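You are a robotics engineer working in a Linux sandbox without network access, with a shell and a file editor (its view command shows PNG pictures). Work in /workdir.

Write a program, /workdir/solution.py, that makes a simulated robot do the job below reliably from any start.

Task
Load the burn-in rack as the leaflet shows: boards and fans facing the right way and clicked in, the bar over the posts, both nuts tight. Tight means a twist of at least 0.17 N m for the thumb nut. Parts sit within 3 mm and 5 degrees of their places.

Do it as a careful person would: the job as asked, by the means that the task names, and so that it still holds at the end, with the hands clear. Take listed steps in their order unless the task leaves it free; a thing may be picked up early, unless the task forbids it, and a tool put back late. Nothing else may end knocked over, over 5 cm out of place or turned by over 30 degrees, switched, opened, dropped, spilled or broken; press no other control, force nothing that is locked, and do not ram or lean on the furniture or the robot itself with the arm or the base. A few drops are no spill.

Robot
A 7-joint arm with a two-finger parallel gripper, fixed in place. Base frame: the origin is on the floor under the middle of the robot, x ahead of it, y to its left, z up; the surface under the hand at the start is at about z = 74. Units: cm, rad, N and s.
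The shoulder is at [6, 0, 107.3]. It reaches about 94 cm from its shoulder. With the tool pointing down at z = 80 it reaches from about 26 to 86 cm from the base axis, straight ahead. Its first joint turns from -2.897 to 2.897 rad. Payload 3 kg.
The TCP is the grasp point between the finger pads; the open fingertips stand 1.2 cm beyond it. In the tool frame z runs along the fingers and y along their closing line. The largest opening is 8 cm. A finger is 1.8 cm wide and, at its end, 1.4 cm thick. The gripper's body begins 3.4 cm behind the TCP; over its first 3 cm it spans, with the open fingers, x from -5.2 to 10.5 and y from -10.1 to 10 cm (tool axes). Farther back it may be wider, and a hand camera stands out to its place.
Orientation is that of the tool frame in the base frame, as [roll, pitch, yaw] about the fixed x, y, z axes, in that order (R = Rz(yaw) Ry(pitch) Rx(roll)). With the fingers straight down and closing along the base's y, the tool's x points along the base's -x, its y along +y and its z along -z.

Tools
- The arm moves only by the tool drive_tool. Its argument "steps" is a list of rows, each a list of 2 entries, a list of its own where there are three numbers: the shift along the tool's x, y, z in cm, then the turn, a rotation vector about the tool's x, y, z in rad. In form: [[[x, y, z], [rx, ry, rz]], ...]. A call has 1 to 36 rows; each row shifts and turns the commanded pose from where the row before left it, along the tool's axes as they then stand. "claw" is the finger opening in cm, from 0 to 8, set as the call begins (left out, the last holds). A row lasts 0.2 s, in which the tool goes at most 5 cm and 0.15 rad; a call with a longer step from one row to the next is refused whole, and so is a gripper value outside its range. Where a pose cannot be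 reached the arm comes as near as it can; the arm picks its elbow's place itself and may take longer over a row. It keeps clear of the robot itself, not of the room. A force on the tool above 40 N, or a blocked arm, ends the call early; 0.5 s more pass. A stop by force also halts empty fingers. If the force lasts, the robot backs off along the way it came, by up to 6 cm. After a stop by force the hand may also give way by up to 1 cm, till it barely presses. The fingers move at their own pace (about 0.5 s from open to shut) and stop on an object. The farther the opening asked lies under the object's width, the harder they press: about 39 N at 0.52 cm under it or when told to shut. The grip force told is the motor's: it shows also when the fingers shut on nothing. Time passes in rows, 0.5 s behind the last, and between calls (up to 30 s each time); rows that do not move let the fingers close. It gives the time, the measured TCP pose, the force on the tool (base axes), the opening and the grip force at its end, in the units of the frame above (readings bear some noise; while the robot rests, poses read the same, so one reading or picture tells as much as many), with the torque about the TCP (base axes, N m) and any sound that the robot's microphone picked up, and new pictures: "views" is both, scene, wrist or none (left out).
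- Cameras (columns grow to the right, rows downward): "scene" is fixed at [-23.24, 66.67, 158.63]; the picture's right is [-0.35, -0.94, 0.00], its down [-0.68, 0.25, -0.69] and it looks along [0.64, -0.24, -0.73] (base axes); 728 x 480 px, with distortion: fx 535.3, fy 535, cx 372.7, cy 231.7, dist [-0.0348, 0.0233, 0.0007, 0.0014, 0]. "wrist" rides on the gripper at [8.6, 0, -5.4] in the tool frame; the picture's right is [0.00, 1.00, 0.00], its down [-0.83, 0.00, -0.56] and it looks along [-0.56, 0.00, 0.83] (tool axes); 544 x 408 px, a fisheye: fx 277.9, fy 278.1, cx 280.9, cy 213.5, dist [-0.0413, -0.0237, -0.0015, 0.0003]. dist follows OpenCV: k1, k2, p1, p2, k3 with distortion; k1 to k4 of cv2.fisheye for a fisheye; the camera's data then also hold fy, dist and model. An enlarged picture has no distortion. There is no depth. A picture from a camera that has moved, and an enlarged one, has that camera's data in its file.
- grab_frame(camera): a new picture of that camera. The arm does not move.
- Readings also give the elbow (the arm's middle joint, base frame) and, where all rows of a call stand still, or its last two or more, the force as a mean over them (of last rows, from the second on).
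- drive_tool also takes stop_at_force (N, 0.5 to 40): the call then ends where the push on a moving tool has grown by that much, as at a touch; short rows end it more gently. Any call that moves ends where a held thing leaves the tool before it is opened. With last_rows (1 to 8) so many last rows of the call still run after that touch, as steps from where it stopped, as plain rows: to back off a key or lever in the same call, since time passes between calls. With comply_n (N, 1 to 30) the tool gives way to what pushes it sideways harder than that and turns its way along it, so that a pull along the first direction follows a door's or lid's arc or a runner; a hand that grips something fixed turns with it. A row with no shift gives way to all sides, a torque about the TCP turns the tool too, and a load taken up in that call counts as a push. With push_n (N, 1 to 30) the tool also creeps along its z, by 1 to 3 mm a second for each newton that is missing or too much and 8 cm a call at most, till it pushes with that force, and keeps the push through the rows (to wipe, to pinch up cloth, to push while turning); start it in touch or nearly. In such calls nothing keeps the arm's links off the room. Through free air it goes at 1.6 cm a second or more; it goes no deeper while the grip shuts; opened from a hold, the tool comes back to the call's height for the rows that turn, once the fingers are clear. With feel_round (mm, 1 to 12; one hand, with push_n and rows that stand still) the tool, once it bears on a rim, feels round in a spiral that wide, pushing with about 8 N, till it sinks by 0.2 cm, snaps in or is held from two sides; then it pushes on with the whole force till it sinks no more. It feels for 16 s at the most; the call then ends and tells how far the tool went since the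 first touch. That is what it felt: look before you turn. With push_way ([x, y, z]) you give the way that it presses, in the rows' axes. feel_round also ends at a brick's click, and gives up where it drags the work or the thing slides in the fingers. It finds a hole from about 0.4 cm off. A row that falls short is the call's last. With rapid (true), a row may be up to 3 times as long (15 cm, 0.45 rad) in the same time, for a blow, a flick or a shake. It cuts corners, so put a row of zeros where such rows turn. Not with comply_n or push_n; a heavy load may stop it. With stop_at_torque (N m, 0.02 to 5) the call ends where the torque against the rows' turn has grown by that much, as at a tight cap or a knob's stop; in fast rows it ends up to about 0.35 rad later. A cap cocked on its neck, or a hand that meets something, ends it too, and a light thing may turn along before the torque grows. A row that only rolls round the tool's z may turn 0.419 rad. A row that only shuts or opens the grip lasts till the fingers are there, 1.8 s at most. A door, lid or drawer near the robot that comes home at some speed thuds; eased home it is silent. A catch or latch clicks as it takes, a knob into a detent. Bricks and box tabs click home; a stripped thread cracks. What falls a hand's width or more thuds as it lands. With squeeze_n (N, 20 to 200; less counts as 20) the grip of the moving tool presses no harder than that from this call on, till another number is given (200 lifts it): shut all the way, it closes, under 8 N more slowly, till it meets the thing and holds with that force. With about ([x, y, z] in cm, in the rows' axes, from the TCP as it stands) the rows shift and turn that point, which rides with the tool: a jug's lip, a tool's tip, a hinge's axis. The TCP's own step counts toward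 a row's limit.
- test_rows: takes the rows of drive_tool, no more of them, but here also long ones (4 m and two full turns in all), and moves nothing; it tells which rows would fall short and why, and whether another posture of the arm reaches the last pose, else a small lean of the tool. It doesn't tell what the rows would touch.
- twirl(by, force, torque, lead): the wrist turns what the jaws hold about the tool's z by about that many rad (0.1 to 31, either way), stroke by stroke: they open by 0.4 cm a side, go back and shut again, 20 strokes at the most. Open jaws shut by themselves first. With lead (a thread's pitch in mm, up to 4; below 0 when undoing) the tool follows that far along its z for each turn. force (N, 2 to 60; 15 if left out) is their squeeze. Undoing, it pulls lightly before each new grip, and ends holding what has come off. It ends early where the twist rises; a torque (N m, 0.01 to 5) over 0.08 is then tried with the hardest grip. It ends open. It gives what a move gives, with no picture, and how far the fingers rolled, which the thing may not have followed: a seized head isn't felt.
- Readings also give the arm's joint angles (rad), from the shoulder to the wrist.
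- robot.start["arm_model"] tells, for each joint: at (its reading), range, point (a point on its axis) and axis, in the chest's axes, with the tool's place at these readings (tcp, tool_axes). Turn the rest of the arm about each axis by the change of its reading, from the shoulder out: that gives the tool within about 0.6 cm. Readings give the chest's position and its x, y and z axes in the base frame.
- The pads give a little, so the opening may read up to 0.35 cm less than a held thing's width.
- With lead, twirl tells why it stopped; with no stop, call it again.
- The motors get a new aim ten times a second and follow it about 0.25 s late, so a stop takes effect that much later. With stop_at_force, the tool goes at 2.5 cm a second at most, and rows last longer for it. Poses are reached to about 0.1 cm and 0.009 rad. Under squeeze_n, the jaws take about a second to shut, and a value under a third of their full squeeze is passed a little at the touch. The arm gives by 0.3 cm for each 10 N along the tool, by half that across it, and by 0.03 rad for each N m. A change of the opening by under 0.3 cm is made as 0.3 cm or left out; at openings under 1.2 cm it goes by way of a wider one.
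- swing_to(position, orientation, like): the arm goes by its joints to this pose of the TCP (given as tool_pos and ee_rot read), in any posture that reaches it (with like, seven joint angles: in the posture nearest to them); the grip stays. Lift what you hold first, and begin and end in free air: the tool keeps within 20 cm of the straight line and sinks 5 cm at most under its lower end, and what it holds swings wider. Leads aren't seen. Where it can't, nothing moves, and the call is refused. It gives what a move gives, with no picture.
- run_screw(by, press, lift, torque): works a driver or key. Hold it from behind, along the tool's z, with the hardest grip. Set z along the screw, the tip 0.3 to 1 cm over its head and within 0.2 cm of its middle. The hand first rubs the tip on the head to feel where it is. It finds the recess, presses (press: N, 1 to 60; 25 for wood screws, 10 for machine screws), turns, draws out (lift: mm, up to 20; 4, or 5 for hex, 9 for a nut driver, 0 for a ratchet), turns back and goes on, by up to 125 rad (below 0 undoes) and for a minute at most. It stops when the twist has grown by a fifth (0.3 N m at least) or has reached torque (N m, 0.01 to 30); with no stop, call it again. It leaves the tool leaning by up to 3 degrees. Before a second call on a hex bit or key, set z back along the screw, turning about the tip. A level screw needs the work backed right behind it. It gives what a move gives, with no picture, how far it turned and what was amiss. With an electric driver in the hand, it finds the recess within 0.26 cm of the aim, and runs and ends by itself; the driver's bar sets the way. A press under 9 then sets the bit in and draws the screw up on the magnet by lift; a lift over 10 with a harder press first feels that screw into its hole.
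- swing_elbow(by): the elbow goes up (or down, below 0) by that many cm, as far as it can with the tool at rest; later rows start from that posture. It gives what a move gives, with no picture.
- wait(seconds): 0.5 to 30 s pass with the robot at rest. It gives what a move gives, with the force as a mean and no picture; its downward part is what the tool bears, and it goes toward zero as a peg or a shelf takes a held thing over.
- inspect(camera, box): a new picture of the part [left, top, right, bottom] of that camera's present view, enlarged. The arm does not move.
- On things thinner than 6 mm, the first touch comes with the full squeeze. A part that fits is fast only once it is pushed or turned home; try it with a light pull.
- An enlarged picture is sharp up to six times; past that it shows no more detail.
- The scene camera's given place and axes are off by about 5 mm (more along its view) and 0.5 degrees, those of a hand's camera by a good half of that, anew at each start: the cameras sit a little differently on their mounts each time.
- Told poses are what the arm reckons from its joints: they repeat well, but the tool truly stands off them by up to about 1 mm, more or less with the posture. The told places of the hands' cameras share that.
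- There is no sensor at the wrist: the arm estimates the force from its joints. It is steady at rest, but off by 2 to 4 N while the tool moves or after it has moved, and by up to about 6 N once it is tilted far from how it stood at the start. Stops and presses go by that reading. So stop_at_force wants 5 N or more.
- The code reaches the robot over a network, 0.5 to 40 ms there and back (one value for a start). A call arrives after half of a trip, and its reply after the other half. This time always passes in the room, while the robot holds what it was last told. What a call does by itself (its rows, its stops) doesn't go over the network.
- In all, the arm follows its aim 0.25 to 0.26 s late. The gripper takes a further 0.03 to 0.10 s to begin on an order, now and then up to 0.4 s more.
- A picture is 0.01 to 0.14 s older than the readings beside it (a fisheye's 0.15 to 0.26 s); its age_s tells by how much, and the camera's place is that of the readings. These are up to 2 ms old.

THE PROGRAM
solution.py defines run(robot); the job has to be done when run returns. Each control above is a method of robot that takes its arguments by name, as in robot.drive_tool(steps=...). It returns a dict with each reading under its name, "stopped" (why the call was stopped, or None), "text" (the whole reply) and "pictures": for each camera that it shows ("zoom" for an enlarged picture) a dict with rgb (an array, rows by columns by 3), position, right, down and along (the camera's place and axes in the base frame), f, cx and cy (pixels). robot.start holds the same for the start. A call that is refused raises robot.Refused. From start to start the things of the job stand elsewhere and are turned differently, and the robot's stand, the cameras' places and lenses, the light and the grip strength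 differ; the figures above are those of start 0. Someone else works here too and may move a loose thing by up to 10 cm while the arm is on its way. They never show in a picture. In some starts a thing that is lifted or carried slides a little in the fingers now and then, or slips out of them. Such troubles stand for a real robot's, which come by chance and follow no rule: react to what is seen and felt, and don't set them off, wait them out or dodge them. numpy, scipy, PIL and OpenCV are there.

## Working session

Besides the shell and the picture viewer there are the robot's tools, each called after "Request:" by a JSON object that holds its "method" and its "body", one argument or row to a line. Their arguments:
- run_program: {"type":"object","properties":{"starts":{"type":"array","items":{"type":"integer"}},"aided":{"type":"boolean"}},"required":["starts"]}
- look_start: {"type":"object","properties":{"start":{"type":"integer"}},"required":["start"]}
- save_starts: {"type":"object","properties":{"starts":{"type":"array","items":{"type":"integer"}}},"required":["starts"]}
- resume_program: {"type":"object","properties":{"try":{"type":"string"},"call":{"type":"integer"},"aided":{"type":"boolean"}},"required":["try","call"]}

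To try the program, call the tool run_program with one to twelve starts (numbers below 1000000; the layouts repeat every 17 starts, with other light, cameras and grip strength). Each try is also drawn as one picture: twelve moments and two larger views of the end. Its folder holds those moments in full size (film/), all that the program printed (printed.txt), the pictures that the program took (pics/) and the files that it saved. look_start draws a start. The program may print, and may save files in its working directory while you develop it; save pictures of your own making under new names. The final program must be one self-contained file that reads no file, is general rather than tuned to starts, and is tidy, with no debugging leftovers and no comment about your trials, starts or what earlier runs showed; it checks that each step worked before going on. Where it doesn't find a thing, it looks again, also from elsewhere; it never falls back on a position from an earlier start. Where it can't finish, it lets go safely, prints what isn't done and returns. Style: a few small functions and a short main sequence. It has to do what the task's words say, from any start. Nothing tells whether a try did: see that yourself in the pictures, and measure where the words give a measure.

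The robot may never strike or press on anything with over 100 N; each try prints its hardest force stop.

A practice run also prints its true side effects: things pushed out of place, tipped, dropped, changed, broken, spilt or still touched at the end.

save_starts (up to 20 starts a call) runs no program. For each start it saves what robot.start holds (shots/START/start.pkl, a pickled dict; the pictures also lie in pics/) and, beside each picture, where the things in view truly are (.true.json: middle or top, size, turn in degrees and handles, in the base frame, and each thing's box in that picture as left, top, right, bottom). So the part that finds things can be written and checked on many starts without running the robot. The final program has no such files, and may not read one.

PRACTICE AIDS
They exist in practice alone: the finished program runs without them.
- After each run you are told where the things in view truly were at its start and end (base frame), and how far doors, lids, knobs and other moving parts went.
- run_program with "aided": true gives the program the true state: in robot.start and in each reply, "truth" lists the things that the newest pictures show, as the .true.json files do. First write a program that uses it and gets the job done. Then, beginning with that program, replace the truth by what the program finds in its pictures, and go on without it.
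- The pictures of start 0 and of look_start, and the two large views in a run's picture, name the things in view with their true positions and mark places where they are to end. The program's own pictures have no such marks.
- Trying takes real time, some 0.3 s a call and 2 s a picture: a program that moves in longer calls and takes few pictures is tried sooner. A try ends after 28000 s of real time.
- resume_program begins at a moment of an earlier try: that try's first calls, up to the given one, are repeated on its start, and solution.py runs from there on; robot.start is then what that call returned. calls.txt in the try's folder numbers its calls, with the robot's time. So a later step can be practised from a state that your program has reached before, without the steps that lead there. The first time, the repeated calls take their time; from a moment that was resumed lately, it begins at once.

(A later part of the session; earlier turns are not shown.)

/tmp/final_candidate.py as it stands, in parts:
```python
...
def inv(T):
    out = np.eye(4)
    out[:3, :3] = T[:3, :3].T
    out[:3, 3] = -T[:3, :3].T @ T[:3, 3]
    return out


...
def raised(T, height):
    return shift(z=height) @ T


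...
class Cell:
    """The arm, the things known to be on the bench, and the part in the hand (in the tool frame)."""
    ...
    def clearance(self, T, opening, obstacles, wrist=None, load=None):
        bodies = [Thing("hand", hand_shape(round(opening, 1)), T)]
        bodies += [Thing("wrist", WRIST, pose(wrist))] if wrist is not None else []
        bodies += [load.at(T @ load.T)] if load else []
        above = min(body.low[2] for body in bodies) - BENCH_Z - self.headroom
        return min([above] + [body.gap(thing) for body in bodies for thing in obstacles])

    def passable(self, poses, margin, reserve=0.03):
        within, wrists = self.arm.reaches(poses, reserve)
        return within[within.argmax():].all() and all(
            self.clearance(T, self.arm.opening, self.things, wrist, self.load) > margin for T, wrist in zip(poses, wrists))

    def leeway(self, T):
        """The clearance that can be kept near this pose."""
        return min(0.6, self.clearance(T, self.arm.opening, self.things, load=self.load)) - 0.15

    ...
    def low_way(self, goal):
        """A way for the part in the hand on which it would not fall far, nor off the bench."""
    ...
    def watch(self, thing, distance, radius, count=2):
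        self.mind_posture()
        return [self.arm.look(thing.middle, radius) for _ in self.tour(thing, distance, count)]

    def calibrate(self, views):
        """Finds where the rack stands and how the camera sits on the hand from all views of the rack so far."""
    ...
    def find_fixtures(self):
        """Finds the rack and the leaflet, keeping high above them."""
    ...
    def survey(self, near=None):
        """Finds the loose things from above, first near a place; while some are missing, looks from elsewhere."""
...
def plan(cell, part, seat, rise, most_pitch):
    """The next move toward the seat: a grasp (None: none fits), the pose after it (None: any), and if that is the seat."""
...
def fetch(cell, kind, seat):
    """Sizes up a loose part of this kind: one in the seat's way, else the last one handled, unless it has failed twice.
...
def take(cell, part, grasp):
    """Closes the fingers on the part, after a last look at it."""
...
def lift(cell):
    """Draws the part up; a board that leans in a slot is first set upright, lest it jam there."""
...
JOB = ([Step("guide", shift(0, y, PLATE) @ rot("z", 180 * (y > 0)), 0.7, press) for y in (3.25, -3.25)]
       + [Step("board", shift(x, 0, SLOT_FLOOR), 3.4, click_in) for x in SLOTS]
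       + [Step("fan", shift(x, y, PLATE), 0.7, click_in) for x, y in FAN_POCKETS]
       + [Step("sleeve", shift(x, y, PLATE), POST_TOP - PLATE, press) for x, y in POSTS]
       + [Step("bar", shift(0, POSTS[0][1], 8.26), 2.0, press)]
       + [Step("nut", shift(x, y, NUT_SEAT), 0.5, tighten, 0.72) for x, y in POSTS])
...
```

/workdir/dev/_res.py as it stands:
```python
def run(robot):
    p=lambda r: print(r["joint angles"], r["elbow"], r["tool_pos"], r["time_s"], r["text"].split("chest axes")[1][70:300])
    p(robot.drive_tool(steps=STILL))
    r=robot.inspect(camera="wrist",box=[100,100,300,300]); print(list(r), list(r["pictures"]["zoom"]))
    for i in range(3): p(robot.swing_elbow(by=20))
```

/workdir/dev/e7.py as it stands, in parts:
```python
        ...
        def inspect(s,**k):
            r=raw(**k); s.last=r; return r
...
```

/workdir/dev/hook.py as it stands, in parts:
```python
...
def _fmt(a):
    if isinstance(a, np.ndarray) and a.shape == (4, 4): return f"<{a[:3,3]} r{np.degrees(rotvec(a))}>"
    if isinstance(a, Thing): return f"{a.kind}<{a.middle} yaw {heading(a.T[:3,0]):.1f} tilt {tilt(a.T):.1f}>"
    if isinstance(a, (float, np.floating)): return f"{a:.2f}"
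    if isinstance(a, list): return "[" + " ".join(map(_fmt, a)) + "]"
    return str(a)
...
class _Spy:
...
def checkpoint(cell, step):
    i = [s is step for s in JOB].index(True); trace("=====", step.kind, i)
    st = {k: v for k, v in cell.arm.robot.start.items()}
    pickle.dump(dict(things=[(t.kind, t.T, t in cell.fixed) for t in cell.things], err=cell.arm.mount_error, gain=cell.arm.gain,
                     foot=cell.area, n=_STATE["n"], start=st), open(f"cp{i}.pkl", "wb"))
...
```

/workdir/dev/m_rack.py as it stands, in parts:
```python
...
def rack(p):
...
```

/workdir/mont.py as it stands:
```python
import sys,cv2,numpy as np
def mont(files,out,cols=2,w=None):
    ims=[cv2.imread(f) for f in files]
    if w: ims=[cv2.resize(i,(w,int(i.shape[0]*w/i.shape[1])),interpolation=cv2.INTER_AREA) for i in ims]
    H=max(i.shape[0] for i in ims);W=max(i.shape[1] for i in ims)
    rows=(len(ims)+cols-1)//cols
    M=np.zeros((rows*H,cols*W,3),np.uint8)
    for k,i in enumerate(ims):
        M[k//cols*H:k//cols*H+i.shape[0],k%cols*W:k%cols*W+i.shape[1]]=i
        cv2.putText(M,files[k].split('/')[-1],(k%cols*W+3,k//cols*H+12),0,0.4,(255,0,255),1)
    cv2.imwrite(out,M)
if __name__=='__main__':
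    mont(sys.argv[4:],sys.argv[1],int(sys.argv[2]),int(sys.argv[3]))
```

```bash
cd /workdir && sed -n 1260,1865p solution.py; cat dev/hook.py; cat build.sh final.sh res.sh
```

```text
# ------------------------------------------------------------------ choosing grasps

# T is the hand's pose in the part's frame. A skew is a turn of the open hand about the vertical,
# which a lying part follows as the fingers close.
Grasp = namedtuple("Grasp", "name T back width cost pitch skew", defaults=[0])
Hold = namedtuple("Hold", "cost grasp")
# In a part's frame: the grasp point, the closing line, the way the fingers point and the width;
# then a price for last resorts, and the way out where that is not straight back.
Grip = namedtuple("Grip", "point closing way width price out", defaults=[0, None])
X, Y, Z = np.eye(3)
BOTH = (-1, 1)
GRIPS = {
    "guide": [Grip((x, 0, 3.2), Y, -Z, 1.18) for x in (0, -3, 3, -6, 6, -8.6, 8.6)]
    + [Grip((8.3 * a, 1.12 * b, 2.1), Z, -a * X - b * Y, 4.2) for a in BOTH for b in BOTH]
    + [Grip((x, 0.95 * b, 2.1), Z, -b * Y, 4.2) for x in (0, -4.5, 4.5) for b in BOTH]
    + [Grip((8.6 * a, 0, 1), Y, Z, 1.18, 25) for a in BOTH],
    "board": [Grip((x, -0.95, 8.1), Y, -Z, 3.9) for x in (0, -0.5, 0.6)]
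    + [Grip((1.65, -0.95, 8.1), Y, -X - Z, 3.6), Grip((-0.5, -0.95, 8.1), Y, X - Z, 3.9),
       Grip((0.6, -2.1, 8), X, Y, 1.36, 25), Grip((0.6, 0.2, 8), X, -Y, 1.36, 25),
       Grip((1.55, -0.95, 8.05), Z, -X, 1.7, 25), Grip((0.6, 0, 4), Y, -X, 5.8, 25),
       Grip((-0.7, 0, 5.1), Y, X, 5.8, 25), Grip((-0.8, 0, 2), Y, X, 5.8, 25), Grip((-0.8, 2.15, 3), Z, X, 6, 25)],
    "fan": [Grip((0, 0, 6.1), X, -Z, 5.98)] + [Grip((2 * a, 0, 5.7), Y, -a * X - Z, 2.48) for a in BOTH]
    + [Grip((0, 0.6 * a, 3.75 + 1.8 * b), X, -a * Y - b * Z, 5.98) for a in BOTH for b in BOTH]
    + [Grip((0, 0.8 * a, 3.37), Z, -a * Y, 6.75, 25) for a in BOTH],
    "sleeve": [Grip((0, 0, 6.3), Y, -Z, 1.4), Grip((1, 0, 6), Y, -X - Z, 1.4), Grip((0.85, 0, 4.7), Y, -X, 1.4),
               Grip((0.85, 0, 3.45), Z, -X, 6.9, 25)],
    "bar": [Grip((0, 0, 4.8), Y, -Z, 1.2), Grip((0, 0.4, 2.5), X, -Z, 6.8, 25, (0, 3.4, 1.6)),
            Grip((0, 0.95, 2.45), X, -Y - Z, 6.8, 25), Grip((0, 0.85, 2.8), Z, -Y, 5.6, 25)],
    "nut": [Grip((0, 0, 1.8), Y, -Z, 2.42), Grip((0.5, 0, 1.75), Y, -X - Z, 2.42), Grip((0.5, 0, -0.22), Y, Z - X, 2.42),
            Grip((0, 0, 0), Y, Z, 2.42), Grip((0.8, 0, 0.75), Z, -X, 1.5, 25)],
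}
SYMMETRIES = {"bar": SPINS[::6], "nut": SPINS, "sleeve": SPINS + [shift(z=6.9) @ rot("y", 180) @ T for T in SPINS]}
# How a part that lies can be left on the bench; where the hand cannot turn it far enough, it tips the rest of the way.
STOPS = {**RESTS, "guide": RESTS["guide"] + ON_SIDE, "board": RESTS["board"][1:],
         "bar": RESTS["bar"] + [rot("x", 16), rot("x", -16)], "nut": [UP, rot("x", 46), rot("x", 103)]}
PAD = np.mgrid[-0.5:0.6:0.25, 0:1, -0.4:0.9:0.2].reshape(3, -1).T


def fits(part, T, back, width):
    """Whether the open hand gets to this pose without touching the part, and both pads then bear on it."""
    pads = [apply(T, PAD + (0, side * (width / 2 - 0.2), 0)) for side in BOTH]
    return (all(part.shape.distance(pad).min() < 0 for pad in pads) and
            all(Thing("hand", hand_shape(gape(width)), T @ pose(k * back)).gap(part) > 0.15 for k in (0, 0.2, 0.4, 0.6)))


@lru_cache(None)
def grasps(kind):
    """All grasps of a part; those that a symmetric part does not tell apart share a name."""
    found = []
    for (i, grip), side in product(enumerate(GRIPS[kind]), BOTH):
        G, way, cost = pose(grip.point), grip.way / norm(grip.way), 2 * norm(grip.point[:2]) + grip.price
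        G[:3, :3] = np.c_[np.cross(side * grip.closing, way), side * grip.closing, way]
        for pitch in (0, -7, 7, -15, 15, -25, 25, -35, 35, -45, 45):
            T = G @ rot("y", pitch)
            back = T[:3, :3].T @ (grip.out or -5 * T[:3, 2])
            if fits(Thing(kind, SHAPES[kind], UP), T, back, grip.width):
                found += [Grasp((i, side, pitch), S @ T, pose(back), grip.width, cost, abs(pitch) if way[2] == -1 else 90)
                          for S in SYMMETRIES.get(kind, [UP])]
    return found


def gape(width, skew=0):
    """The opening that clears a part of this width; for the widest, the full one."""
    opening = (width + 2.4 * np.sin(np.radians(abs(skew)))) / np.cos(np.radians(skew)) + 0.9
    return 8.0 if opening > 7.5 else round(opening, 1)


def skewed(part, grasp, share=1.0):
    """The part as it lies once it has followed (this share of) the grasp's skew."""
    about = pose((part.T @ grasp.T)[:3, 3])
    return part.at(about @ rot("z", share * grasp.skew) @ inv(about) @ part.T)


def can_follow(part, grasp, others):
    """Whether the skewed hand gets round the part, and the part has room to turn."""
    hand = Thing("hand", hand_shape(gape(grasp.width, grasp.skew)), skewed(part, grasp).T @ grasp.T)
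    return hand.gap(part) > 0.15 and all(skewed(part, grasp, share).gap(other) > min(0, part.gap(other)) - 0.15
                                         for other in others for share in (0.5, 1))


def holds(cell, part, others, rise=3.0, most_pitch=90, skews=(0,)):
    """The best grasp of each name by which the hand can take or leave the part where it is."""
    options = [grasp._replace(skew=skew) for skew in skews for grasp in grasps(part.kind) if grasp.pitch <= most_pitch
               and part.T[2, :3] @ grasp.T[:3, 2] < -0.55 and abs(part.T[2, :3] @ grasp.T[:3, 1]) < 0.45]
    ends = [skewed(part, grasp).T @ grasp.T for grasp in options]
    ways = [way for T, grasp in zip(ends, options) for way in (T, T @ grasp.back, raised(T, rise))]
    within, wrists = cell.arm.reaches(ways) if ways else np.zeros((2, 0))
    found = {}
    for i in np.flatnonzero(within.reshape(-1, 3).all(1)):
        grasp, T = options[i], ends[i]
        cost = grasp.cost + tilt(T @ DOWN) + 150 * T[2, 1] ** 2 + abs(cell.arm.polar(T)[5] - 45) / 60
        cost += 250 * bool(grasp.skew) + abs(grasp.skew) + 15 * (cell.tries[grasp.name] // 2)
        if grasp.name in found and found[grasp.name].cost < cost:
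            continue
        room = min(cell.clearance(ways[k], gape(grasp.width, grasp.skew), others, wrists[k]) for k in (3 * i, 3 * i + 1))
        if room > 0.12 and (not grasp.skew or can_follow(part, grasp, others)):
            hidden = 1 - in_sight((ways[3 * i + 2] @ cell.arm.mount)[:3, 3], part, others)
            room = min(room, cell.clearance(T, grasp.width, others))
            hold = Hold(cost + 25 * max(0, 1 - room) + 12 * hidden, grasp)
            found[grasp.name] = min(hold, found.get(grasp.name, hold), key=lambda option: option.cost)
    return found


def pickups(cell, part, others):
    """The holds by which the part can be taken; for one that lies, skewed ones too."""
    return holds(cell, part, others, skews=(0, -20, 20, -40, 40) if 60 < tilt(part.T) < 120 else (0,))


def free_spots(cell, part, count, apart):
    """Places in the working area with most room for the part, in easy reach; the best first."""
    spots = np.mgrid[-20:100:2, -80:100:2, 0:1].reshape(3, -1).T + (0, 0, BENCH_Z + 0.5)
    spots = spots[cell.overhang(spots) < -1]
    room = np.min([other.shape.distance(apply(inv(other.T), spots + (0, 0, z)))
                   for other in cell.besides(part) for z in (0, 2)], 0)
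    merit = np.minimum(room, 9) - np.maximum(abs(norm((spots - cell.arm.shoulder)[:, :2]) - 55) - 8, 0) / 2
    merit -= norm(spots - part.middle) / 20 + (cell.overhang(spots) + 5).clip(0) / 2
    for _ in range(count):
        spot = spots[merit.argmax()]
        merit[norm(spots - spot) < apart] = -99
        yield spot


def stopovers(cell, part, count):
    """Poses in which the part can be left and taken anew: on the bench, or for a board in a free slot."""
    others = cell.besides(part)
    rests = [rest for rest in STOPS[part.kind] if rest is UP or tilt(part.T) > 40]
    places = [stood(part.at(pose(spot) @ rot("z", yaw) @ rest @ pose(-part.shape.middle)), [])
              for spot in free_spots(cell, part, count, 8) for rest in rests
              for yaw in range(0, 1 if part.kind in ROUND and rest is UP else 360, 45)]
    slots = [part.at(cell.rack.T @ shift(x, 0, SLOT_FLOOR + 0.3) @ spin)
             for x in SLOTS for spin in SPINS[::6] if part.kind == "board"]
    return ([there for there in places if all(there.gap(other) > 1.5 for other in others)]
            + [there for there in slots if all(there.gap(other) > 0.2 or other.kind in ("rack", "guide") for other in others)])


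def set_aside(cell):
    """Places on the bench for the part in the hand, as it hangs; first those from which it can be taken again."""
    arm, load = cell.arm, cell.load
    hanging = pose(-apply(arm.T, load.middle)) @ arm.T @ load.T
    places = [stood(load.at(pose(spot) @ rot("z", yaw) @ hanging), [])
              for spot in free_spots(cell, load.at(arm.T @ load.T), 6, 8) for yaw in sorted(range(-150, 181, 30), key=abs)]
    places = list(compress(places, arm.reaches([there.T @ inv(load.T) for there in places])[0]))
    for there in places:
        room = cell.clearance(there.T @ inv(load.T), arm.opening, cell.things)
        if room > 0.3 and peril(cell, there) < 2 and min(map(there.gap, cell.things)) > 1 and pickups(cell, there, cell.things):
            yield there
    yield from places


def peril(cell, part):
    """How far the part reaches beyond the working area, or would if it fell over."""
    fallen = part.middle + np.outer(BOTH, (part.high - part.low)[2] * part.T[:3, 1])
    return cell.overhang(np.vstack([part.corners, fallen])).clip(0).max()


def plan(cell, part, seat, rise, most_pitch):
    """The next move toward the seat: a grasp (None: none fits), the pose after it (None: any), and if that is the seat."""
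    others = cell.besides(part)
    here = pickups(cell, part, others)
    if not here:
        return None, None, False
    last = holds(cell, part.at(seat), others, rise, most_pitch)
    moves = {name: (2 * hold.cost, hold.grasp, seat) for name, hold in last.items()}

    def cost(name):
        return moves[name][0] if name in moves else 1e6

    for count in (3, 10):
        if any(name in moves and (count > 3 or not hold.grasp.skew) for name, hold in here.items()):
            break
        stops = [(there.T, 100 + 15 * peril(cell, there), holds(cell, there, others, 6))
                 for there in stopovers(cell, part, count)]
        for T, price, stop in stops * 4:
            onward = price + min([hold.cost + cost(name) for name, hold in stop.items()], default=1e6)
            moves.update({name: (hold.cost + onward, hold.grasp, T) for name, hold in stop.items()
                          if hold.cost + onward < cost(name)})
    mine = min(here.values(), key=lambda hold: hold.cost + cost(hold.grasp.name)).grasp
    if mine.name not in moves:
        return mine, None, False
    _, grasp, T = moves[mine.name]
    return mine, T @ grasp.T @ inv(mine.T), T is seat


def touches(cell, part):
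    """Poses of the shut hand with its tips just over the part; first those that are low and near its middle."""
    points, normals, _ = part.shape.skin
    points, found = apply(part.T, points[normals @ part.T[2, :3] > 0.8]), []
    for point in points[np.argsort(norm(points - part.middle) + 2 * points[:, 2])]:
        if len(found) < 8 and all(norm(point - other) > 0.3 * part.shape.radius for other in found):
            found.append(point)
    poses = [raised(pose(point), 1.7 + abs(pitch) / 100) @ spin @ DOWN @ rot("y", pitch)
             for pitch in (0, 20, -20, 35) for point in found for spin in SPINS]
    return [T for T in poses if all(cell.clearance(raised(T, height), 0, cell.things) > 0.1 for height in (0, 2))]


def drags(cell, part):
    """Poses of the hand that press on the part, each with a shift that draws it to a place with more room."""
    others, poses = cell.besides(part), touches(cell, part)
    least = [min(0.5, part.gap(other)) - 0.2 for other in others]
    for spot in free_spots(cell, part, 400, 2.5):
        way = (spot - part.middle) * (1, 1, 0)
        moves = [pose(k * way) for k in np.linspace(0, 1, int(norm(way)) + 2)]
        if poses and 2 < norm(way) < 26 and all(part.at(move @ part.T).gap(other) > gap
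                                                for move in moves for other, gap in zip(others, least)):
            within, wrists = cell.arm.reaches([move @ T for T in poses for move in (UP, moves[-1])])
            for T, wrist, reached in zip(poses, wrists[::2], within.reshape(-1, 2).all(1)):
                if reached and all(cell.clearance(move @ T, 0, others, apply(move, wrist)) > 0.4 for move in moves[::-2]):
                    yield T, moves[-1]
                    break


def plan_drag(cell, part):
    """A drag after which the part can be taken; failing that, another one each time."""
    options = []
    for touch, move in islice(drags(cell, part), 15):
        if pickups(cell, part.at(move @ part.T), cell.besides(part)):
            return touch, move
        options.append((touch, move))
    if not options:
        raise Trouble(f"the hand finds no way to take a {part.kind}")
    return options[cell.tries["drag"] % len(options)]


# ------------------------------------------------------------------ handling the parts

def size_up(cell, part):
    """Looks at a part from close by and corrects its pose; says whether it is still there."""
    size, others = part.shape.radius, cell.besides(part)
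    views = cell.watch(part, 13 + size, size + 2)
    ratings = {thing: rate(thing, views, others) for thing in look_alikes(part.at(part.T))}
    if max(ratings.values()) < 0.68:
        views += cell.watch(part, 16 + size, size + 4)
        places = [part.middle] + patches(part.kind, views, part.middle, 3, others)[:1]
        things = list(ratings) + list(filter(None, [search(part.kind, views, places, others, cell.sure, 0.68)]))
        for thing in [thing.at(thing.T) for thing in things]:
            fit(thing, views, others, [0.5, 0.5, 0.5, 10, 10, 6])
            things.append(thing)
        ratings = {thing: rate(thing, views, others) for thing in things}
    best = max(ratings, key=ratings.get)
    rest = settled(best, others)
    if part.kind != "board" and norm(rotvec(inv(rest.T) @ best.T)) < 0.15:
        ratings[rest] = rate(rest, views, others, level=True) + 0.05
    best = max(ratings, key=ratings.get)
    part.T = levelled(best)
    return ratings[best] > cell.sure


def fetch(cell, kind, seat):
    """Sizes up a loose part of this kind: one in the seat's way, else the last one handled, unless it has failed twice.

    With each search that it takes, fainter signs of the part are followed up.
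    """
    near, due = None, Thing(kind, SHAPES[kind], seat)
    for _ in range(4):
        loose = [thing for thing in cell.besides(*cell.fixed) if thing.kind == kind]
        loose.sort(key=lambda thing: (min(thing.gap(due), thing.gap(due.at(raised(seat, 4)))) < 1, -(cell.tries[thing] // 2)))
        if loose and cell.tries[loose[-1]] < 4 and size_up(cell, loose[-1]):
            return loose[-1]
        if loose:
            cell.things.remove(loose[-1])
< truncated lines 262-351 >
... ** 0.6, 1.5 * slack, slack ** 0.6]
        shares[held] = fit(held, [view], cell.things, spread, arm.T, arm.T[:3, 3]) - 0.015 * slack
        if max(shares.values()) > enough:
            break
    held = max(shares, key=shares.get)
    if shares[held] < 0.35:
        raise Trouble(f"the {load.kind} does not lie in the fingers as it should")
    load.T = inv(arm.T) @ held.T
    return view


def let_go(cell):
    """Opens the fingers and draws them off the part, which it returns."""
    arm, part = cell.arm, cell.load.at(cell.arm.T @ cell.load.T)
    arm.grip(gape(cell.grasp.width))
    cell.load = None
    cell.things.append(part)
    arm.follow(line(arm.T, arm.T @ cell.grasp.back, 0.6))
    return part


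def lower(cell, depth, force=7, stride=0.15):
    """Lowers the hand slowly till it bears on something; says whether it does."""
    arm = cell.arm
    return not arm.follow(line(arm.T, raised(arm.T, -depth), stride), stop_at_force=force)


def set_down(cell, place):
    """Brings the part in the hand to rest on the bench, in this pose."""
    cell.carry(raised(place, 2.5))
    study_load(cell)
    cell.arm.settle(raised(place, 0.5) @ inv(cell.load.T), 0.06)
    lower(cell, 1.2, 6, 0.1)


def aim(cell, seat, height):
    """Brings the part to this height over its seat (given in the rack's frame), by a picture of both."""
    arm = cell.arm
    view = study_load(cell)
    held, rack = cell.load.at(arm.T @ cell.load.T), cell.rack.at(cell.rack.T)
    point = apply(rack.T, seat[:3, 3])
    views = [view] if held.shape.radius > 8 else [view, arm.look(point, 14)]
    share = fit(rack, views, cell.besides(cell.rack) + [held], [0.1, 0.1, 0.05, 0.1, 0.1, 0.2], pivot=point)
    goal = (rack.T if share > 0.4 else cell.rack.T) @ seat
    if cell.clearance(goal @ inv(cell.load.T), arm.opening, cell.things) < 0:
        raise Trouble(f"the {held.kind} has slid too far in the fingers")
    arm.settle(raised(goal, height) @ inv(cell.load.T))
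    return goal


def insert(cell, seat, entry):
    """Lowers the part in the hand from the height at which it enters its seat till it is down."""
    arm = cell.arm
    cell.carry(raised(cell.rack.T @ seat, entry + 2))
    for _ in range(3):
        aim(cell, seat, entry + 0.5)
        goal = aim(cell, seat, entry + 0.3)
        lower(cell, entry + 0.8, stride=0.15 if entry > 0.6 else 0.08)
        for force, options in ((10, {}), (15, {}), (12, {"feel_round": 3})):
            if holding(cell) and (arm.T @ cell.load.T - goal)[2, 3] > 0.3:
                arm.push(force, **options)
        if (arm.T @ cell.load.T - goal)[2, 3] < 0.3:
            study_load(cell)
        if (arm.T @ cell.load.T - goal)[2, 3] < 0.4:
            return
        arm.follow(line(arm.T, raised(arm.T, (raised(goal, entry + 0.5) - arm.T @ cell.load.T)[2, 3]), 0.3))
    raise Trouble(f"the {cell.load.kind} does not enter its seat")


def press(cell):
    cell.arm.push(8)


def click_in(cell):
    """Presses harder and harder till a click has been heard."""
    for force in (15, 20, 25, 30, 30):
        if not cell.arm.clicks:
            cell.arm.push(force)
    if not cell.arm.clicks:
        raise Trouble(f"the {cell.load.kind} does not click in")


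def roll(arm, angle):
    """Rolls the tool about its z in short calls; returns the twist that each ends with."""
    twists = []
    for _ in range(8):
        arm.follow(line(arm.T, arm.T @ rot("z", angle / 8), 0.7), 0)
        twists.append(arm.twist)
    return twists


def tighten(cell):
    """Runs the nut down its post, and wrings it with the hardest grip till that shows it to be tight."""
    arm, rolled = cell.arm, 0.0
    start = apply(arm.T, cell.load.T[:3, 3] * (1, 0, 1))

    def centre():
        height = max(cell.rack.T[2, 3] + NUT_SEAT, start[2] - 0.1 - 0.1 * rolled / (2 * np.pi))
        arm.settle(shift(*start[:2], height + GRIPS["nut"][0].point[2]) @ rot("z", heading(arm.T[:3, 0]) + 180) @ DOWN, 0.05)

    for _ in range(10):
        reply = arm.note(arm.robot.twirl(by=9, lead=1, torque=0.3))
        rolled += reply["fingers rolled"]
        centre()
        if reply["stopped"] or rolled > 50:
            idle = np.median(roll(arm, -55 - np.degrees(arm.joints[6])))
            centre()
            arm.grip(0)
            twist = np.percentile(roll(arm, 100), 75) - idle if holding(cell) else 0
            if twist > 0.19:
                print(f"A nut is tight, at {twist:.2f} N m.")
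                return
            rolled += np.radians(100)
    raise Trouble("the nut does not come tight")


def in_place(cell, part, seat, views):
    """Whether the views show the part within 3 mm and 5 degrees of its seat, facing the right way."""
    rack = cell.rack.at(cell.rack.T)
    fit(rack, views, cell.besides(cell.rack), [0.1, 0.1, 0.05, 0.1, 0.1, 0.2], pivot=part.middle)
    due = part.at(rack.T @ seat)
    shares = {thing: fit(thing, views, cell.besides(part), [0.15, 0.15, 0.2, 1, 1, 1])
              for thing in look_alikes(due.at(due.T))}
    seen = max(shares, key=shares.get)
    return shares[seen] > 0.5 and norm(seen.middle - due.middle) < 0.3 and norm(rotvec(inv(due.T) @ seen.T)) < np.radians(5)


def sits(cell, part, seat):
    size = part.shape.radius
    return (in_place(cell, part, seat, [cell.arm.look(part.middle, size + 5)])
            or in_place(cell, part, seat, cell.watch(part, 15 + size, size + 5, 3)))


# ------------------------------------------------------------------ the job

# A part enters its seat at the height "entry"; "run" is how far it is then screwed down.
Step = namedtuple("Step", "kind seat entry fasten run", defaults=[0])
NUT_SEAT = 9.06
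JOB = ([Step("guide", shift(0, y, PLATE) @ rot("z", 180 * (y > 0)), 0.7, press) for y in (3.25, -3.25)]
       + [Step("board", shift(x, 0, SLOT_FLOOR), 3.4, click_in) for x in SLOTS]
       + [Step("fan", shift(x, y, PLATE), 0.7, click_in) for x, y in FAN_POCKETS]
       + [Step("sleeve", shift(x, y, PLATE), POST_TOP - PLATE, press) for x, y in POSTS]
       + [Step("bar", shift(0, POSTS[0][1], 8.26), 2.0, press)]
       + [Step("nut", shift(x, y, NUT_SEAT), 0.5, tighten, 0.72) for x, y in POSTS])


def has_entered(step, part, place):
    """Whether the part already stands straight in its seat, though it may not be home."""
    off = inv(place) @ part.T
    return norm(off[:2, 3]) < 0.25 and off[2, 3] < step.run + 0.45 and norm(rotvec(off)[:2 + (step.kind not in ROUND)]) < 0.07


def move_on(cell, step):
    """Takes a part to the step's seat, or to a place from which it can get there; says whether it is seated."""
    seat = cell.rack.T @ step.seat
    part = fetch(cell, step.kind, seat)
    cell.tries[part] += 1
    grasp, place, final = plan(cell, part, seat, step.run + step.entry + 2, 0 if step.run else 25)
    if grasp is None:
        if not (cell.tries["drag"] and make_room(cell, part)):
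            drag(cell, part)
        return False
    cell.tries[grasp.name] += 1
    take(cell, part, grasp)
    if final and has_entered(step, part, place):
        lower(cell, 0.4)
    else:
        lift(cell)
        cell.arm.clicks = 0
        if place is None:
            raise Trouble(f"the {step.kind} cannot be turned upright")
        if final or (step.kind == "board" and tilt(place) < 5):
            insert(cell, raised(inv(cell.rack.T) @ place, step.run), step.entry)
        else:
            set_down(cell, place)
    if final:
        step.fasten(cell)
    part = let_go(cell)
    part.T = place
    if final and sits(cell, part, inv(cell.rack.T) @ place):
        cell.fixed.append(part)
        cell.seats[part] = inv(cell.rack.T) @ place
    return part in cell.fixed


def put_away(cell):
    """Lowers the part in the hand onto a free spot of the bench, as it hangs, and lets go."""
    arm, load = cell.arm, cell.load
    for rise in (1, 2, 3, 3):
        if cell.clearance(arm.T, arm.opening, cell.things, load=load) < 0.5:
            arm.follow(line(arm.T, raised(arm.T, rise), 0.3), stop_at_force=25)
    if holding(cell):
        ways = (cell.route(raised(there.T, 3) @ inv(load.T)) for there in set_aside(cell))
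        arm.follow(next(filter(None, ways), []), stop_at_force=15)
        lower(cell, 20, 6)
        let_go(cell)


def free_hand(cell):
    """Puts away what the hand holds and draws it out from among the things; returns a part that it lost, as it left."""
    arm = cell.arm
    if holding(cell):
        put_away(cell)
    lost, cell.load = cell.load and cell.load.at(arm.T @ cell.load.T), None
    for _ in range(4):
        if cell.clearance(arm.T, arm.opening, cell.things) < 1 or (lost and arm.T[2, 3] < BENCH_Z + 14):
            arm.follow(line(arm.T, arm.T @ shift(z=-3), 0.6), stop_at_force=20)
    return lost


def recover(cell, step):
    """Frees the hand, and looks for what fell out of it: where it fell, in its seat, and elsewhere."""
    lost = free_hand(cell)
    if lost:
        heights = np.arange(step.run + 0.15, step.run + step.entry, 0.7)
        cell.hunches = [stood(lost, cell.things)] + [lost.at(raised(cell.rack.T @ step.seat, h)) for h in heights]
        cell.arm.grip(8)
        cell.survey(lost.middle)


def install(cell, step):
    """Works at a step, a move at a time, till its part sits in its place."""
    cell.tries, cell.hunches, cell.ghosts, cell.sure = Counter(), [], [], SURE
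    for _ in range(16):
        try:
            recover(cell, step)
            if move_on(cell, step):
                return
        except (Trouble, cell.arm.robot.Refused) as trouble:
            print(f"Setback with a {step.kind}: {trouble}.")
    raise Trouble(f"the {step.kind} does not come to sit in its place")


def inspect_work(cell):
    """Draws the hand back from the rack, and names the parts that are out of place."""
    cell.arm.grip(8)
    views = cell.watch(cell.rack, 32, 17, 3)
    return [part.kind for part, seat in cell.seats.items()
            if not in_place(cell, part, seat, views) and not sits(cell, part, seat)]


def run(robot):
    cell, to_do = Cell(robot), list(JOB)
    try:
        cell.find_fixtures()
        cell.survey()
        cell.calibrate(cell.watch(cell.rack, 26, 17, 3))
        while to_do:
            install(cell, to_do[0])
            to_do.pop(0)
        amiss = inspect_work(cell)
        print(f"Not done, out of place: {', '.join(amiss)}." if amiss else "The rack is loaded.")
    except Exception as trouble:
        print(f"Not done: {', '.join(step.kind for step in to_do) or 'the last check'} ({trouble}).")
        with suppress(Trouble, robot.Refused):
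            free_hand(cell)


import pickle, time as _time
_T0 = _time.time(); _VIEWS = []; _STATE = {}
np.set_printoptions(precision=2, suppress=True, linewidth=200)
def _fmt(a):
    if isinstance(a, np.ndarray) and a.shape == (4, 4): return f"<{a[:3,3]} r{np.degrees(rotvec(a))}>"
    if isinstance(a, Thing): return f"{a.kind}<{a.middle} yaw {heading(a.T[:3,0]):.1f} tilt {tilt(a.T):.1f}>"
    if isinstance(a, (float, np.floating)): return f"{a:.2f}"
    if isinstance(a, list): return "[" + " ".join(map(_fmt, a)) + "]"
    return str(a)
def trace(*a):
    with open("log.txt", "a") as f: print(f"{_time.time()-_T0:.0f}s c{_STATE.get('n',0)} v{len(_VIEWS)}", *map(_fmt, a), file=f)
def keep_view(view, arm):
    cell = _STATE.get("cell")
    d = dict(jpg=cv2.imencode(".jpg", view.rgb, [1, 96])[1], f=view.f, centre=view.centre, T=view.T, tool=arm.T, opening=arm.opening,
             things=[(t.kind, t.T) for t in cell.things] if cell else [], load=(cell.load.kind, cell.load.T) if cell and cell.load else None)
    _VIEWS.append(0); view.n = len(_VIEWS) - 1
    with open("views.pkl", "ab") as f: pickle.dump(d, f)
class _Spy:
    def __init__(s, r): s.r = r; s.start = r.start; s.Refused = r.Refused
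    def __getattr__(s, n):
        def call(**k):
            _STATE["n"] = _STATE.get("n", 0) + 1
            o = getattr(s.r, n)(**k); s.last = o; _STATE["t"] = _time.time()
            if "truth" in o: _STATE["truth"] = o["truth"]
            extra = [l for l in o["text"].split("\n") if l.split(":")[0] not in ("time_s","tool_pos","ee_rot","force","moment","opening","gripper_force","joint angles","elbow","chest position","chest axes","mean force","joints allow a turn about the tool's z of")]
            if n not in ("inspect", "grab_frame") and (extra or o["stopped"]): trace("  *", n, {a: b for a, b in k.items() if a != "steps"}, o.get("time_s"), o.get("tool_pos"), o.get("force"), o.get("opening"), " | ".join(extra)[:700])
            return o
        return call
def checkpoint(cell, step):
    i = [s is step for s in JOB].index(True); trace("=====", step.kind, i)
    st = {k: v for k, v in cell.arm.robot.start.items()}
    pickle.dump(dict(things=[(t.kind, t.T, t in cell.fixed) for t in cell.things], err=cell.arm.mount_error, gain=cell.arm.gain,
                     foot=cell.area, n=_STATE["n"], start=st), open(f"cp{i}.pkl", "wb"))
def restore(robot, run, i):
    d = pickle.load(open(f"/workdir/runs/{run}/cp{i}.pkl", "rb")); spy = _Spy(robot); now = robot.start
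    spy.start = d.get("start") or pickle.load(open(f"/workdir/shots/{run.split('start')[1]}/start.pkl", "rb"))
    cell = _STATE["cell"] = Cell(spy); cell.arm.note(robot.drive_tool(steps=STILL)); _STATE["n"] = d["n"] + 1
    cell.things = [Thing(k, SHAPES[k], T) for k, T, _ in d["things"]]; cell.rack, cell.leaflet = cell.things[:2]
    cell.fixed = [t for t, (_, _, f) in zip(cell.things, d["things"]) if f]
    cell.arm.mount_error, cell.arm.gain, cell.area, cell.headroom = d["err"], d["gain"], d["foot"], 0.0
    if not isinstance(cell.area, tuple):
        P = apply(inv(cell.rack.T), np.vstack([Thing(k, SHAPES[k], T).corners for k, T, _ in pickle.load(open(f"/workdir/runs/{run}/cp0.pkl", "rb"))["things"] if SHAPES[k].radius > 8]))
        cell.area = P.min(0) - (SIDE_ROOM, 0, 0), P.max(0) + (SIDE_ROOM, 0, 0)
    return cell
def watchdog():
    if _time.time() - _STATE.get("t", _time.time()) > 1500 or _time.time() - _T0 > 7500: raise RuntimeError("watchdog")
#!/bin/bash
# usage: build.sh [extra files]
cd /workdir; cat src/[a-y]_*.py "$@" > solution.py; python -m pyflakes solution.py 2>/dev/null; python -m py_compile solution.py; wc -l solution.py
#!/bin/bash
cd /workdir; cat src/[a-y]_*.py | grep -v '#D$' > solution.py; python -m pyflakes solution.py; python -m py_compile solution.py; wc -l solution.py; grep -nE "trace\(\"|_STATE|keep_view|watchdog|checkpoint" solution.py
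#!/bin/bash
# res.sh run first [last]: builds a solution that goes on from a checkpoint; prints the call to resume at
cat > /workdir/dev/_res.py <<EOT
def run(robot):
    cell = restore(robot, "$1", $2)
    try:
        for step in JOB[$2:${3:-15}]:
            checkpoint(cell, step); install(cell, step)
    except Exception:
        import traceback; trace(traceback.format_exc()); print("failed")
EOT
cd /workdir; ./build.sh dev/hook.py dev/_res.py; python -c "import pickle; print('call', pickle.load(open('runs/$1/cp$2.pkl','rb'))['n'])"
```

```bash
cd /workdir && cat > solution.py <<'E'
def run(robot):
    s = robot.start
    print(s["time_s"], s["tool_pos"], s["ee_rot"], s["force"], s["opening"])
    r = robot.grab_frame(camera="scene")
    for t in r.get("truth", []):
        if "board" not in str(t.get("name")):
            print({k: v for k, v in t.items() if k in ("name", "middle", "top", "turn", "turn_deg")})
    robot.inspect(camera="scene", box=[270, 130, 510, 340])
    robot.grab_frame(camera="wrist")
E
```

```text
(no output)
```

Request:
{"method": "resume_program", "body": {
  "try": "040_start155",
  "call": 85,
  "aided": true
}}

```text
start 155: the program ran to its end; ended at 205 s after 3 calls; force stops 0; side effects: bi guide1 is still touched; picture: runs/041_start155/film.png
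truly, at the start (base frame, cm): card guide middle [73.4, 28.2, 76.1], turned 116.0 degrees; spacer sleeve middle [54.7, 20.3, 78.2], turned -49.0 degrees; card guide middle [51.2, 10.3, 76.1], turned 150.0 degrees; spacer sleeve middle [64.5, 8.9, 78.2], turned -49.0 degrees; hold-down bar middle [36.1, 31.7, 76.8], turned -53.0 degrees; burn-in board middle [15.7, 51.3, 79.4], turned -123.0 degrees; burn-in board middle [17.6, 54.0, 79.4], turned -123.0 degrees; burn-in board middle [19.4, 56.8, 79.4], turned -123.0 degrees; burn-in board middle [21.2, 59.5, 79.4], turned -123.0 degrees; burn-in board middle [23.0, 62.3, 79.4], turned -123.0 degrees; burn-in board middle [24.8, 65.1, 79.4], turned -123.0 degrees; cooling fan middle [62.0, 23.0, 78.2], turned -49.0 degrees; thumb nut middle [58.7, 18.4, 75.5], turned 150.0 degrees; cooling fan middle [68.3, 15.8, 78.2], turned -49.0 degrees; thumb nut middle [60.4, 13.3, 75.5], turned 7.0 degrees
truly, at the end (base frame, cm): card guide middle [73.4, 28.2, 76.1], turned 116.0 degrees; spacer sleeve middle [51.7, 26.9, 78.3], turned -60.0 degrees; card guide middle [45.5, 22.1, 78.8], turned -153.0 degrees; spacer sleeve middle [60.8, 14.4, 78.2], turned -53.0 degrees; hold-down bar middle [36.1, 31.7, 76.8], turned -53.0 degrees; burn-in board middle [15.7, 51.3, 79.4], turned -123.0 degrees; burn-in board middle [17.6, 54.0, 79.4], turned -123.0 degrees; burn-in board middle [19.4, 56.8, 79.4], turned -123.0 degrees; burn-in board middle [21.2, 59.5, 79.4], turned -123.0 degrees; burn-in board middle [23.0, 62.3, 79.4], turned -123.0 degrees; burn-in board middle [24.8, 65.1, 79.4], turned -123.0 degrees; cooling fan middle [59.3, 28.6, 78.2], turned -54.0 degrees; thumb nut middle [55.6, 24.3, 75.5], turned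 146.0 degrees; cooling fan middle [65.0, 20.9, 78.2], turned -53.0 degrees; thumb nut middle [56.9, 19.0, 75.5], turned 3.0 degrees; fittings holder middle [59.1, 22.5, 75.1], turned -53.0 degrees
204.7 [45.14, 22.0, 79.91] [-3.131, 0.005, -2.339] [10.0, -5.5, -1.1] 1.76
{'name': 'card guide'}
{'name': 'spacer sleeve'}
{'name': 'card guide'}
{'name': 'spacer sleeve'}
{'name': 'hold-down bar'}
{'name': 'cooling fan'}
{'name': 'thumb nut'}
{'name': 'cooling fan'}
{'name': 'thumb nut'}
{'name': 'fittings holder'}
```

```bash
cd /workdir && cp /tmp/final_candidate.py solution.py; ls runs/041_start155/pics runs/041_start155/film; p=runs/041_start155/pics; python mont.py v/d85.png 2 800 $(ls $p/*.png | tail -3)
```

```text
runs/041_start155/film:
00_0s.png
01_16s.png
02_35s.png
03_53s.png
04_68s.png
05_81s.png
06_125s.png
07_140s.png
08_156s.png
09_180s.png
10_205s.png
11_205s.png

runs/041_start155/pics:
107_scene.json
107_scene.png
108_zoom.json
108_zoom.png
109_wrist.json
109_wrist.png
```

View /workdir/v/d85.png

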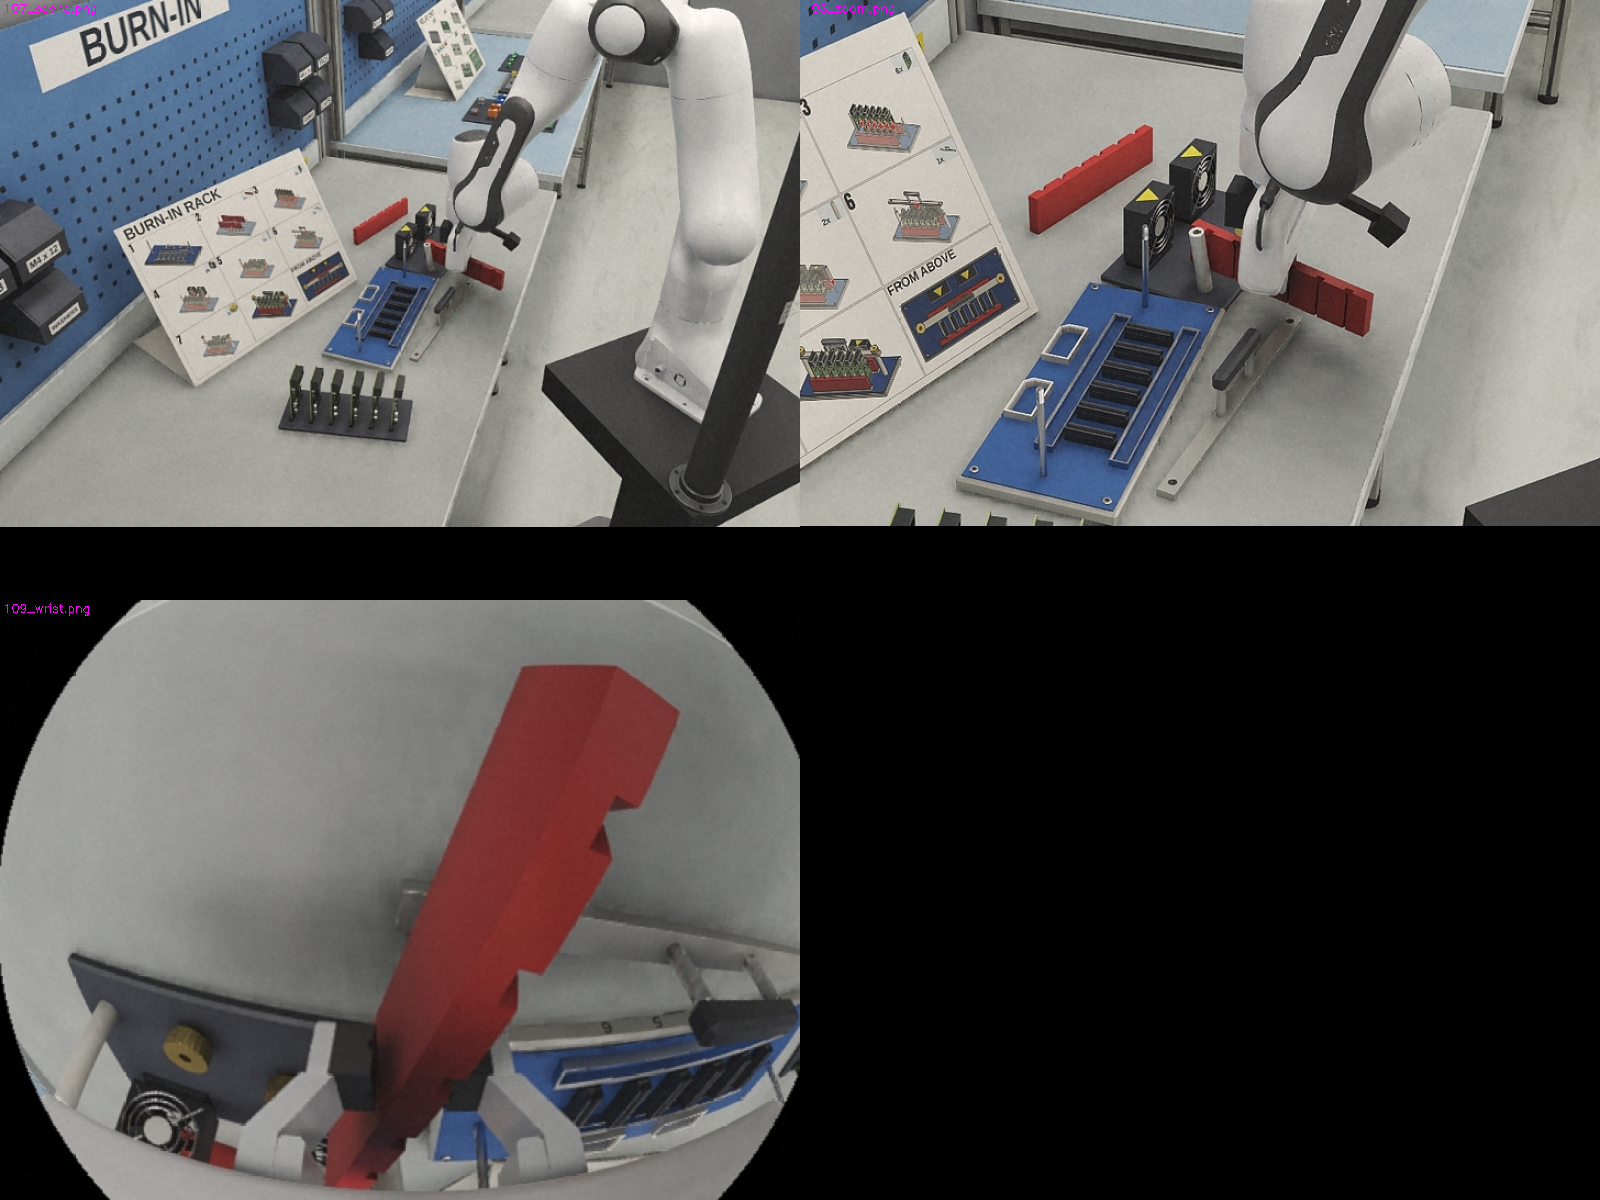

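```bash
cd /workdir && grep -n '#D$' src/*.py | cut -c1-200; cat > dev/_d155.py <<'E'
def run(robot):
    cell = _STATE["cell"] = Cell(_Spy(robot))
    cell.find_fixtures()
    cell.survey()
    cell.calibrate(cell.watch(cell.rack, 26, 17, 3))
    for t in cell.things: print(_fmt(t))
    step = JOB[0]
    checkpoint(cell, step)
    seat = cell.rack.T @ step.seat
    part = fetch(cell, step.kind, seat)
    grasp, place, final = plan(cell, part, seat, step.run + step.entry + 2, 25)
    take(cell, part, grasp)
    lift(cell)
    goal = raised(place, step.entry + 2) @ inv(cell.load.T)
    way = cell.low_way(goal)
    print("load", _fmt(cell.load.T), "passable", cell.passable(way, min(cell.leeway(cell.arm.T), max(cell.leeway(goal), 0))), cell.leeway(cell.arm.T), cell.leeway(goal))
    pickle.dump(dict(way=way, load=cell.load.T, T=cell.arm.T, things=[(t.kind, t.T) for t in cell.things]), open("way.pkl", "wb"))
    for T in way[::3]: print(_fmt(T), cell.clearance(T, cell.arm.opening, cell.things, load=cell.load))
E
./build.sh dev/hook.py dev/_d155.py
```

```text
src/d_arm.py:57:        self.force = np.array(reply["force"])  #D
src/d_arm.py:60:        if abs(self.joints[2]) > 0.7: trace("joints", self.joints, self.T[:3, 3])  #D
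src/d_arm.py:173:        keep_view(view, self)  #D
src/e_world.py:165:    trace("search", kind, [f"{ratings[t]:.2f}@{t.middle[0]:.0f},{t.middle[1]:.0f}/{tilt(t.T):.0f}" for t in sorted(ratings, key=ratings.get, reverse=True)[:6] if t])  #D
src/f_cell.py:79:        watchdog()  #D
src/f_cell.py:90:                    if step is not UP or margin < leaving: trace("sidestep", step[:2, 3], margin)  #D
src/f_cell.py:142:            trace("no low way")  #D
src/f_cell.py:150:            trace("unwound", self.arm.joints)  #D
src/f_cell.py:195:            trace("calibrate", share, inv(rack.T) @ seen.T)  #D
src/f_cell.py:211:        trace("calibrated", arm.mount_error, rack.T, 0.06 * errors(x)[12:].std())  #D
src/f_cell.py:234:        trace("leaflet", share, inv(self.rack.T) @ self.leaflet.T)  #D
src/f_cell.py:262:                    trace("gone", thing, rating)  #D
src/f_cell.py:265:                    trace("shifted", thing, seen, rating)  #D
src/f_cell.py:291:        trace("surveyed", [t for t in self.things[2:] if t not in doubted and t not in self.fixed], "missing", self.missing())  #D
src/h_job.py:23:    trace("size_up", best, list(ratings.values()), best.middle - part.middle)  #D
src/h_job.py:53:    trace("drag", touch, move[:3, 3])  #D
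src/h_job.py:88:    trace("hover", share, inv(part.T) @ seen.T)  #D
src/h_job.py:99:        trace("opening", arm.opening, inv(goal) @ arm.T)  #D
src/h_job.py:138:    trace("load", list(shares.values()), inv(arm.T) @ held.T @ cell.grasp.T)  #D
src/h_job.py:178:    trace("aim", share, inv(cell.rack.T @ seat) @ goal, "off", inv(goal) @ held.T)  #D
src/h_job.py:193:        trace("lowered", inv(goal) @ arm.T @ cell.load.T, arm.force)  #D
src/h_job.py:197:                trace("eased", force, inv(goal) @ arm.T @ cell.load.T, arm.force)  #D
src/h_job.py:215:            trace("pressed", force, cell.arm.T, cell.arm.force)  #D
src/h_job.py:247:            trace("twist", twist, rolled, arm.opening)  #D
src/h_job.py:263:    trace("sits", part.kind, list(shares.values()), seen.middle - due.middle, np.degrees(rotvec(inv(due.T) @ seen.T)))  #D
src/h_job.py:302:    trace("plan", step.kind, grasp.name, grasp.skew, final, place, "lean", tilt(part.T @ grasp.T @ DOWN), place is not None and tilt(place @ grasp.T @ DOWN))  #D
src/h_job.py:370:            trace("TROUBLE", trouble)  #D
src/h_job.py:384:    robot = _Spy(robot)  #D
src/h_job.py:386:    _STATE["cell"] = cell  #D
src/h_job.py:392:            checkpoint(cell, to_do[0])  #D
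src/h_job.py:398:        import traceback; trace(traceback.format_exc())  #D
1962 solution.py
```

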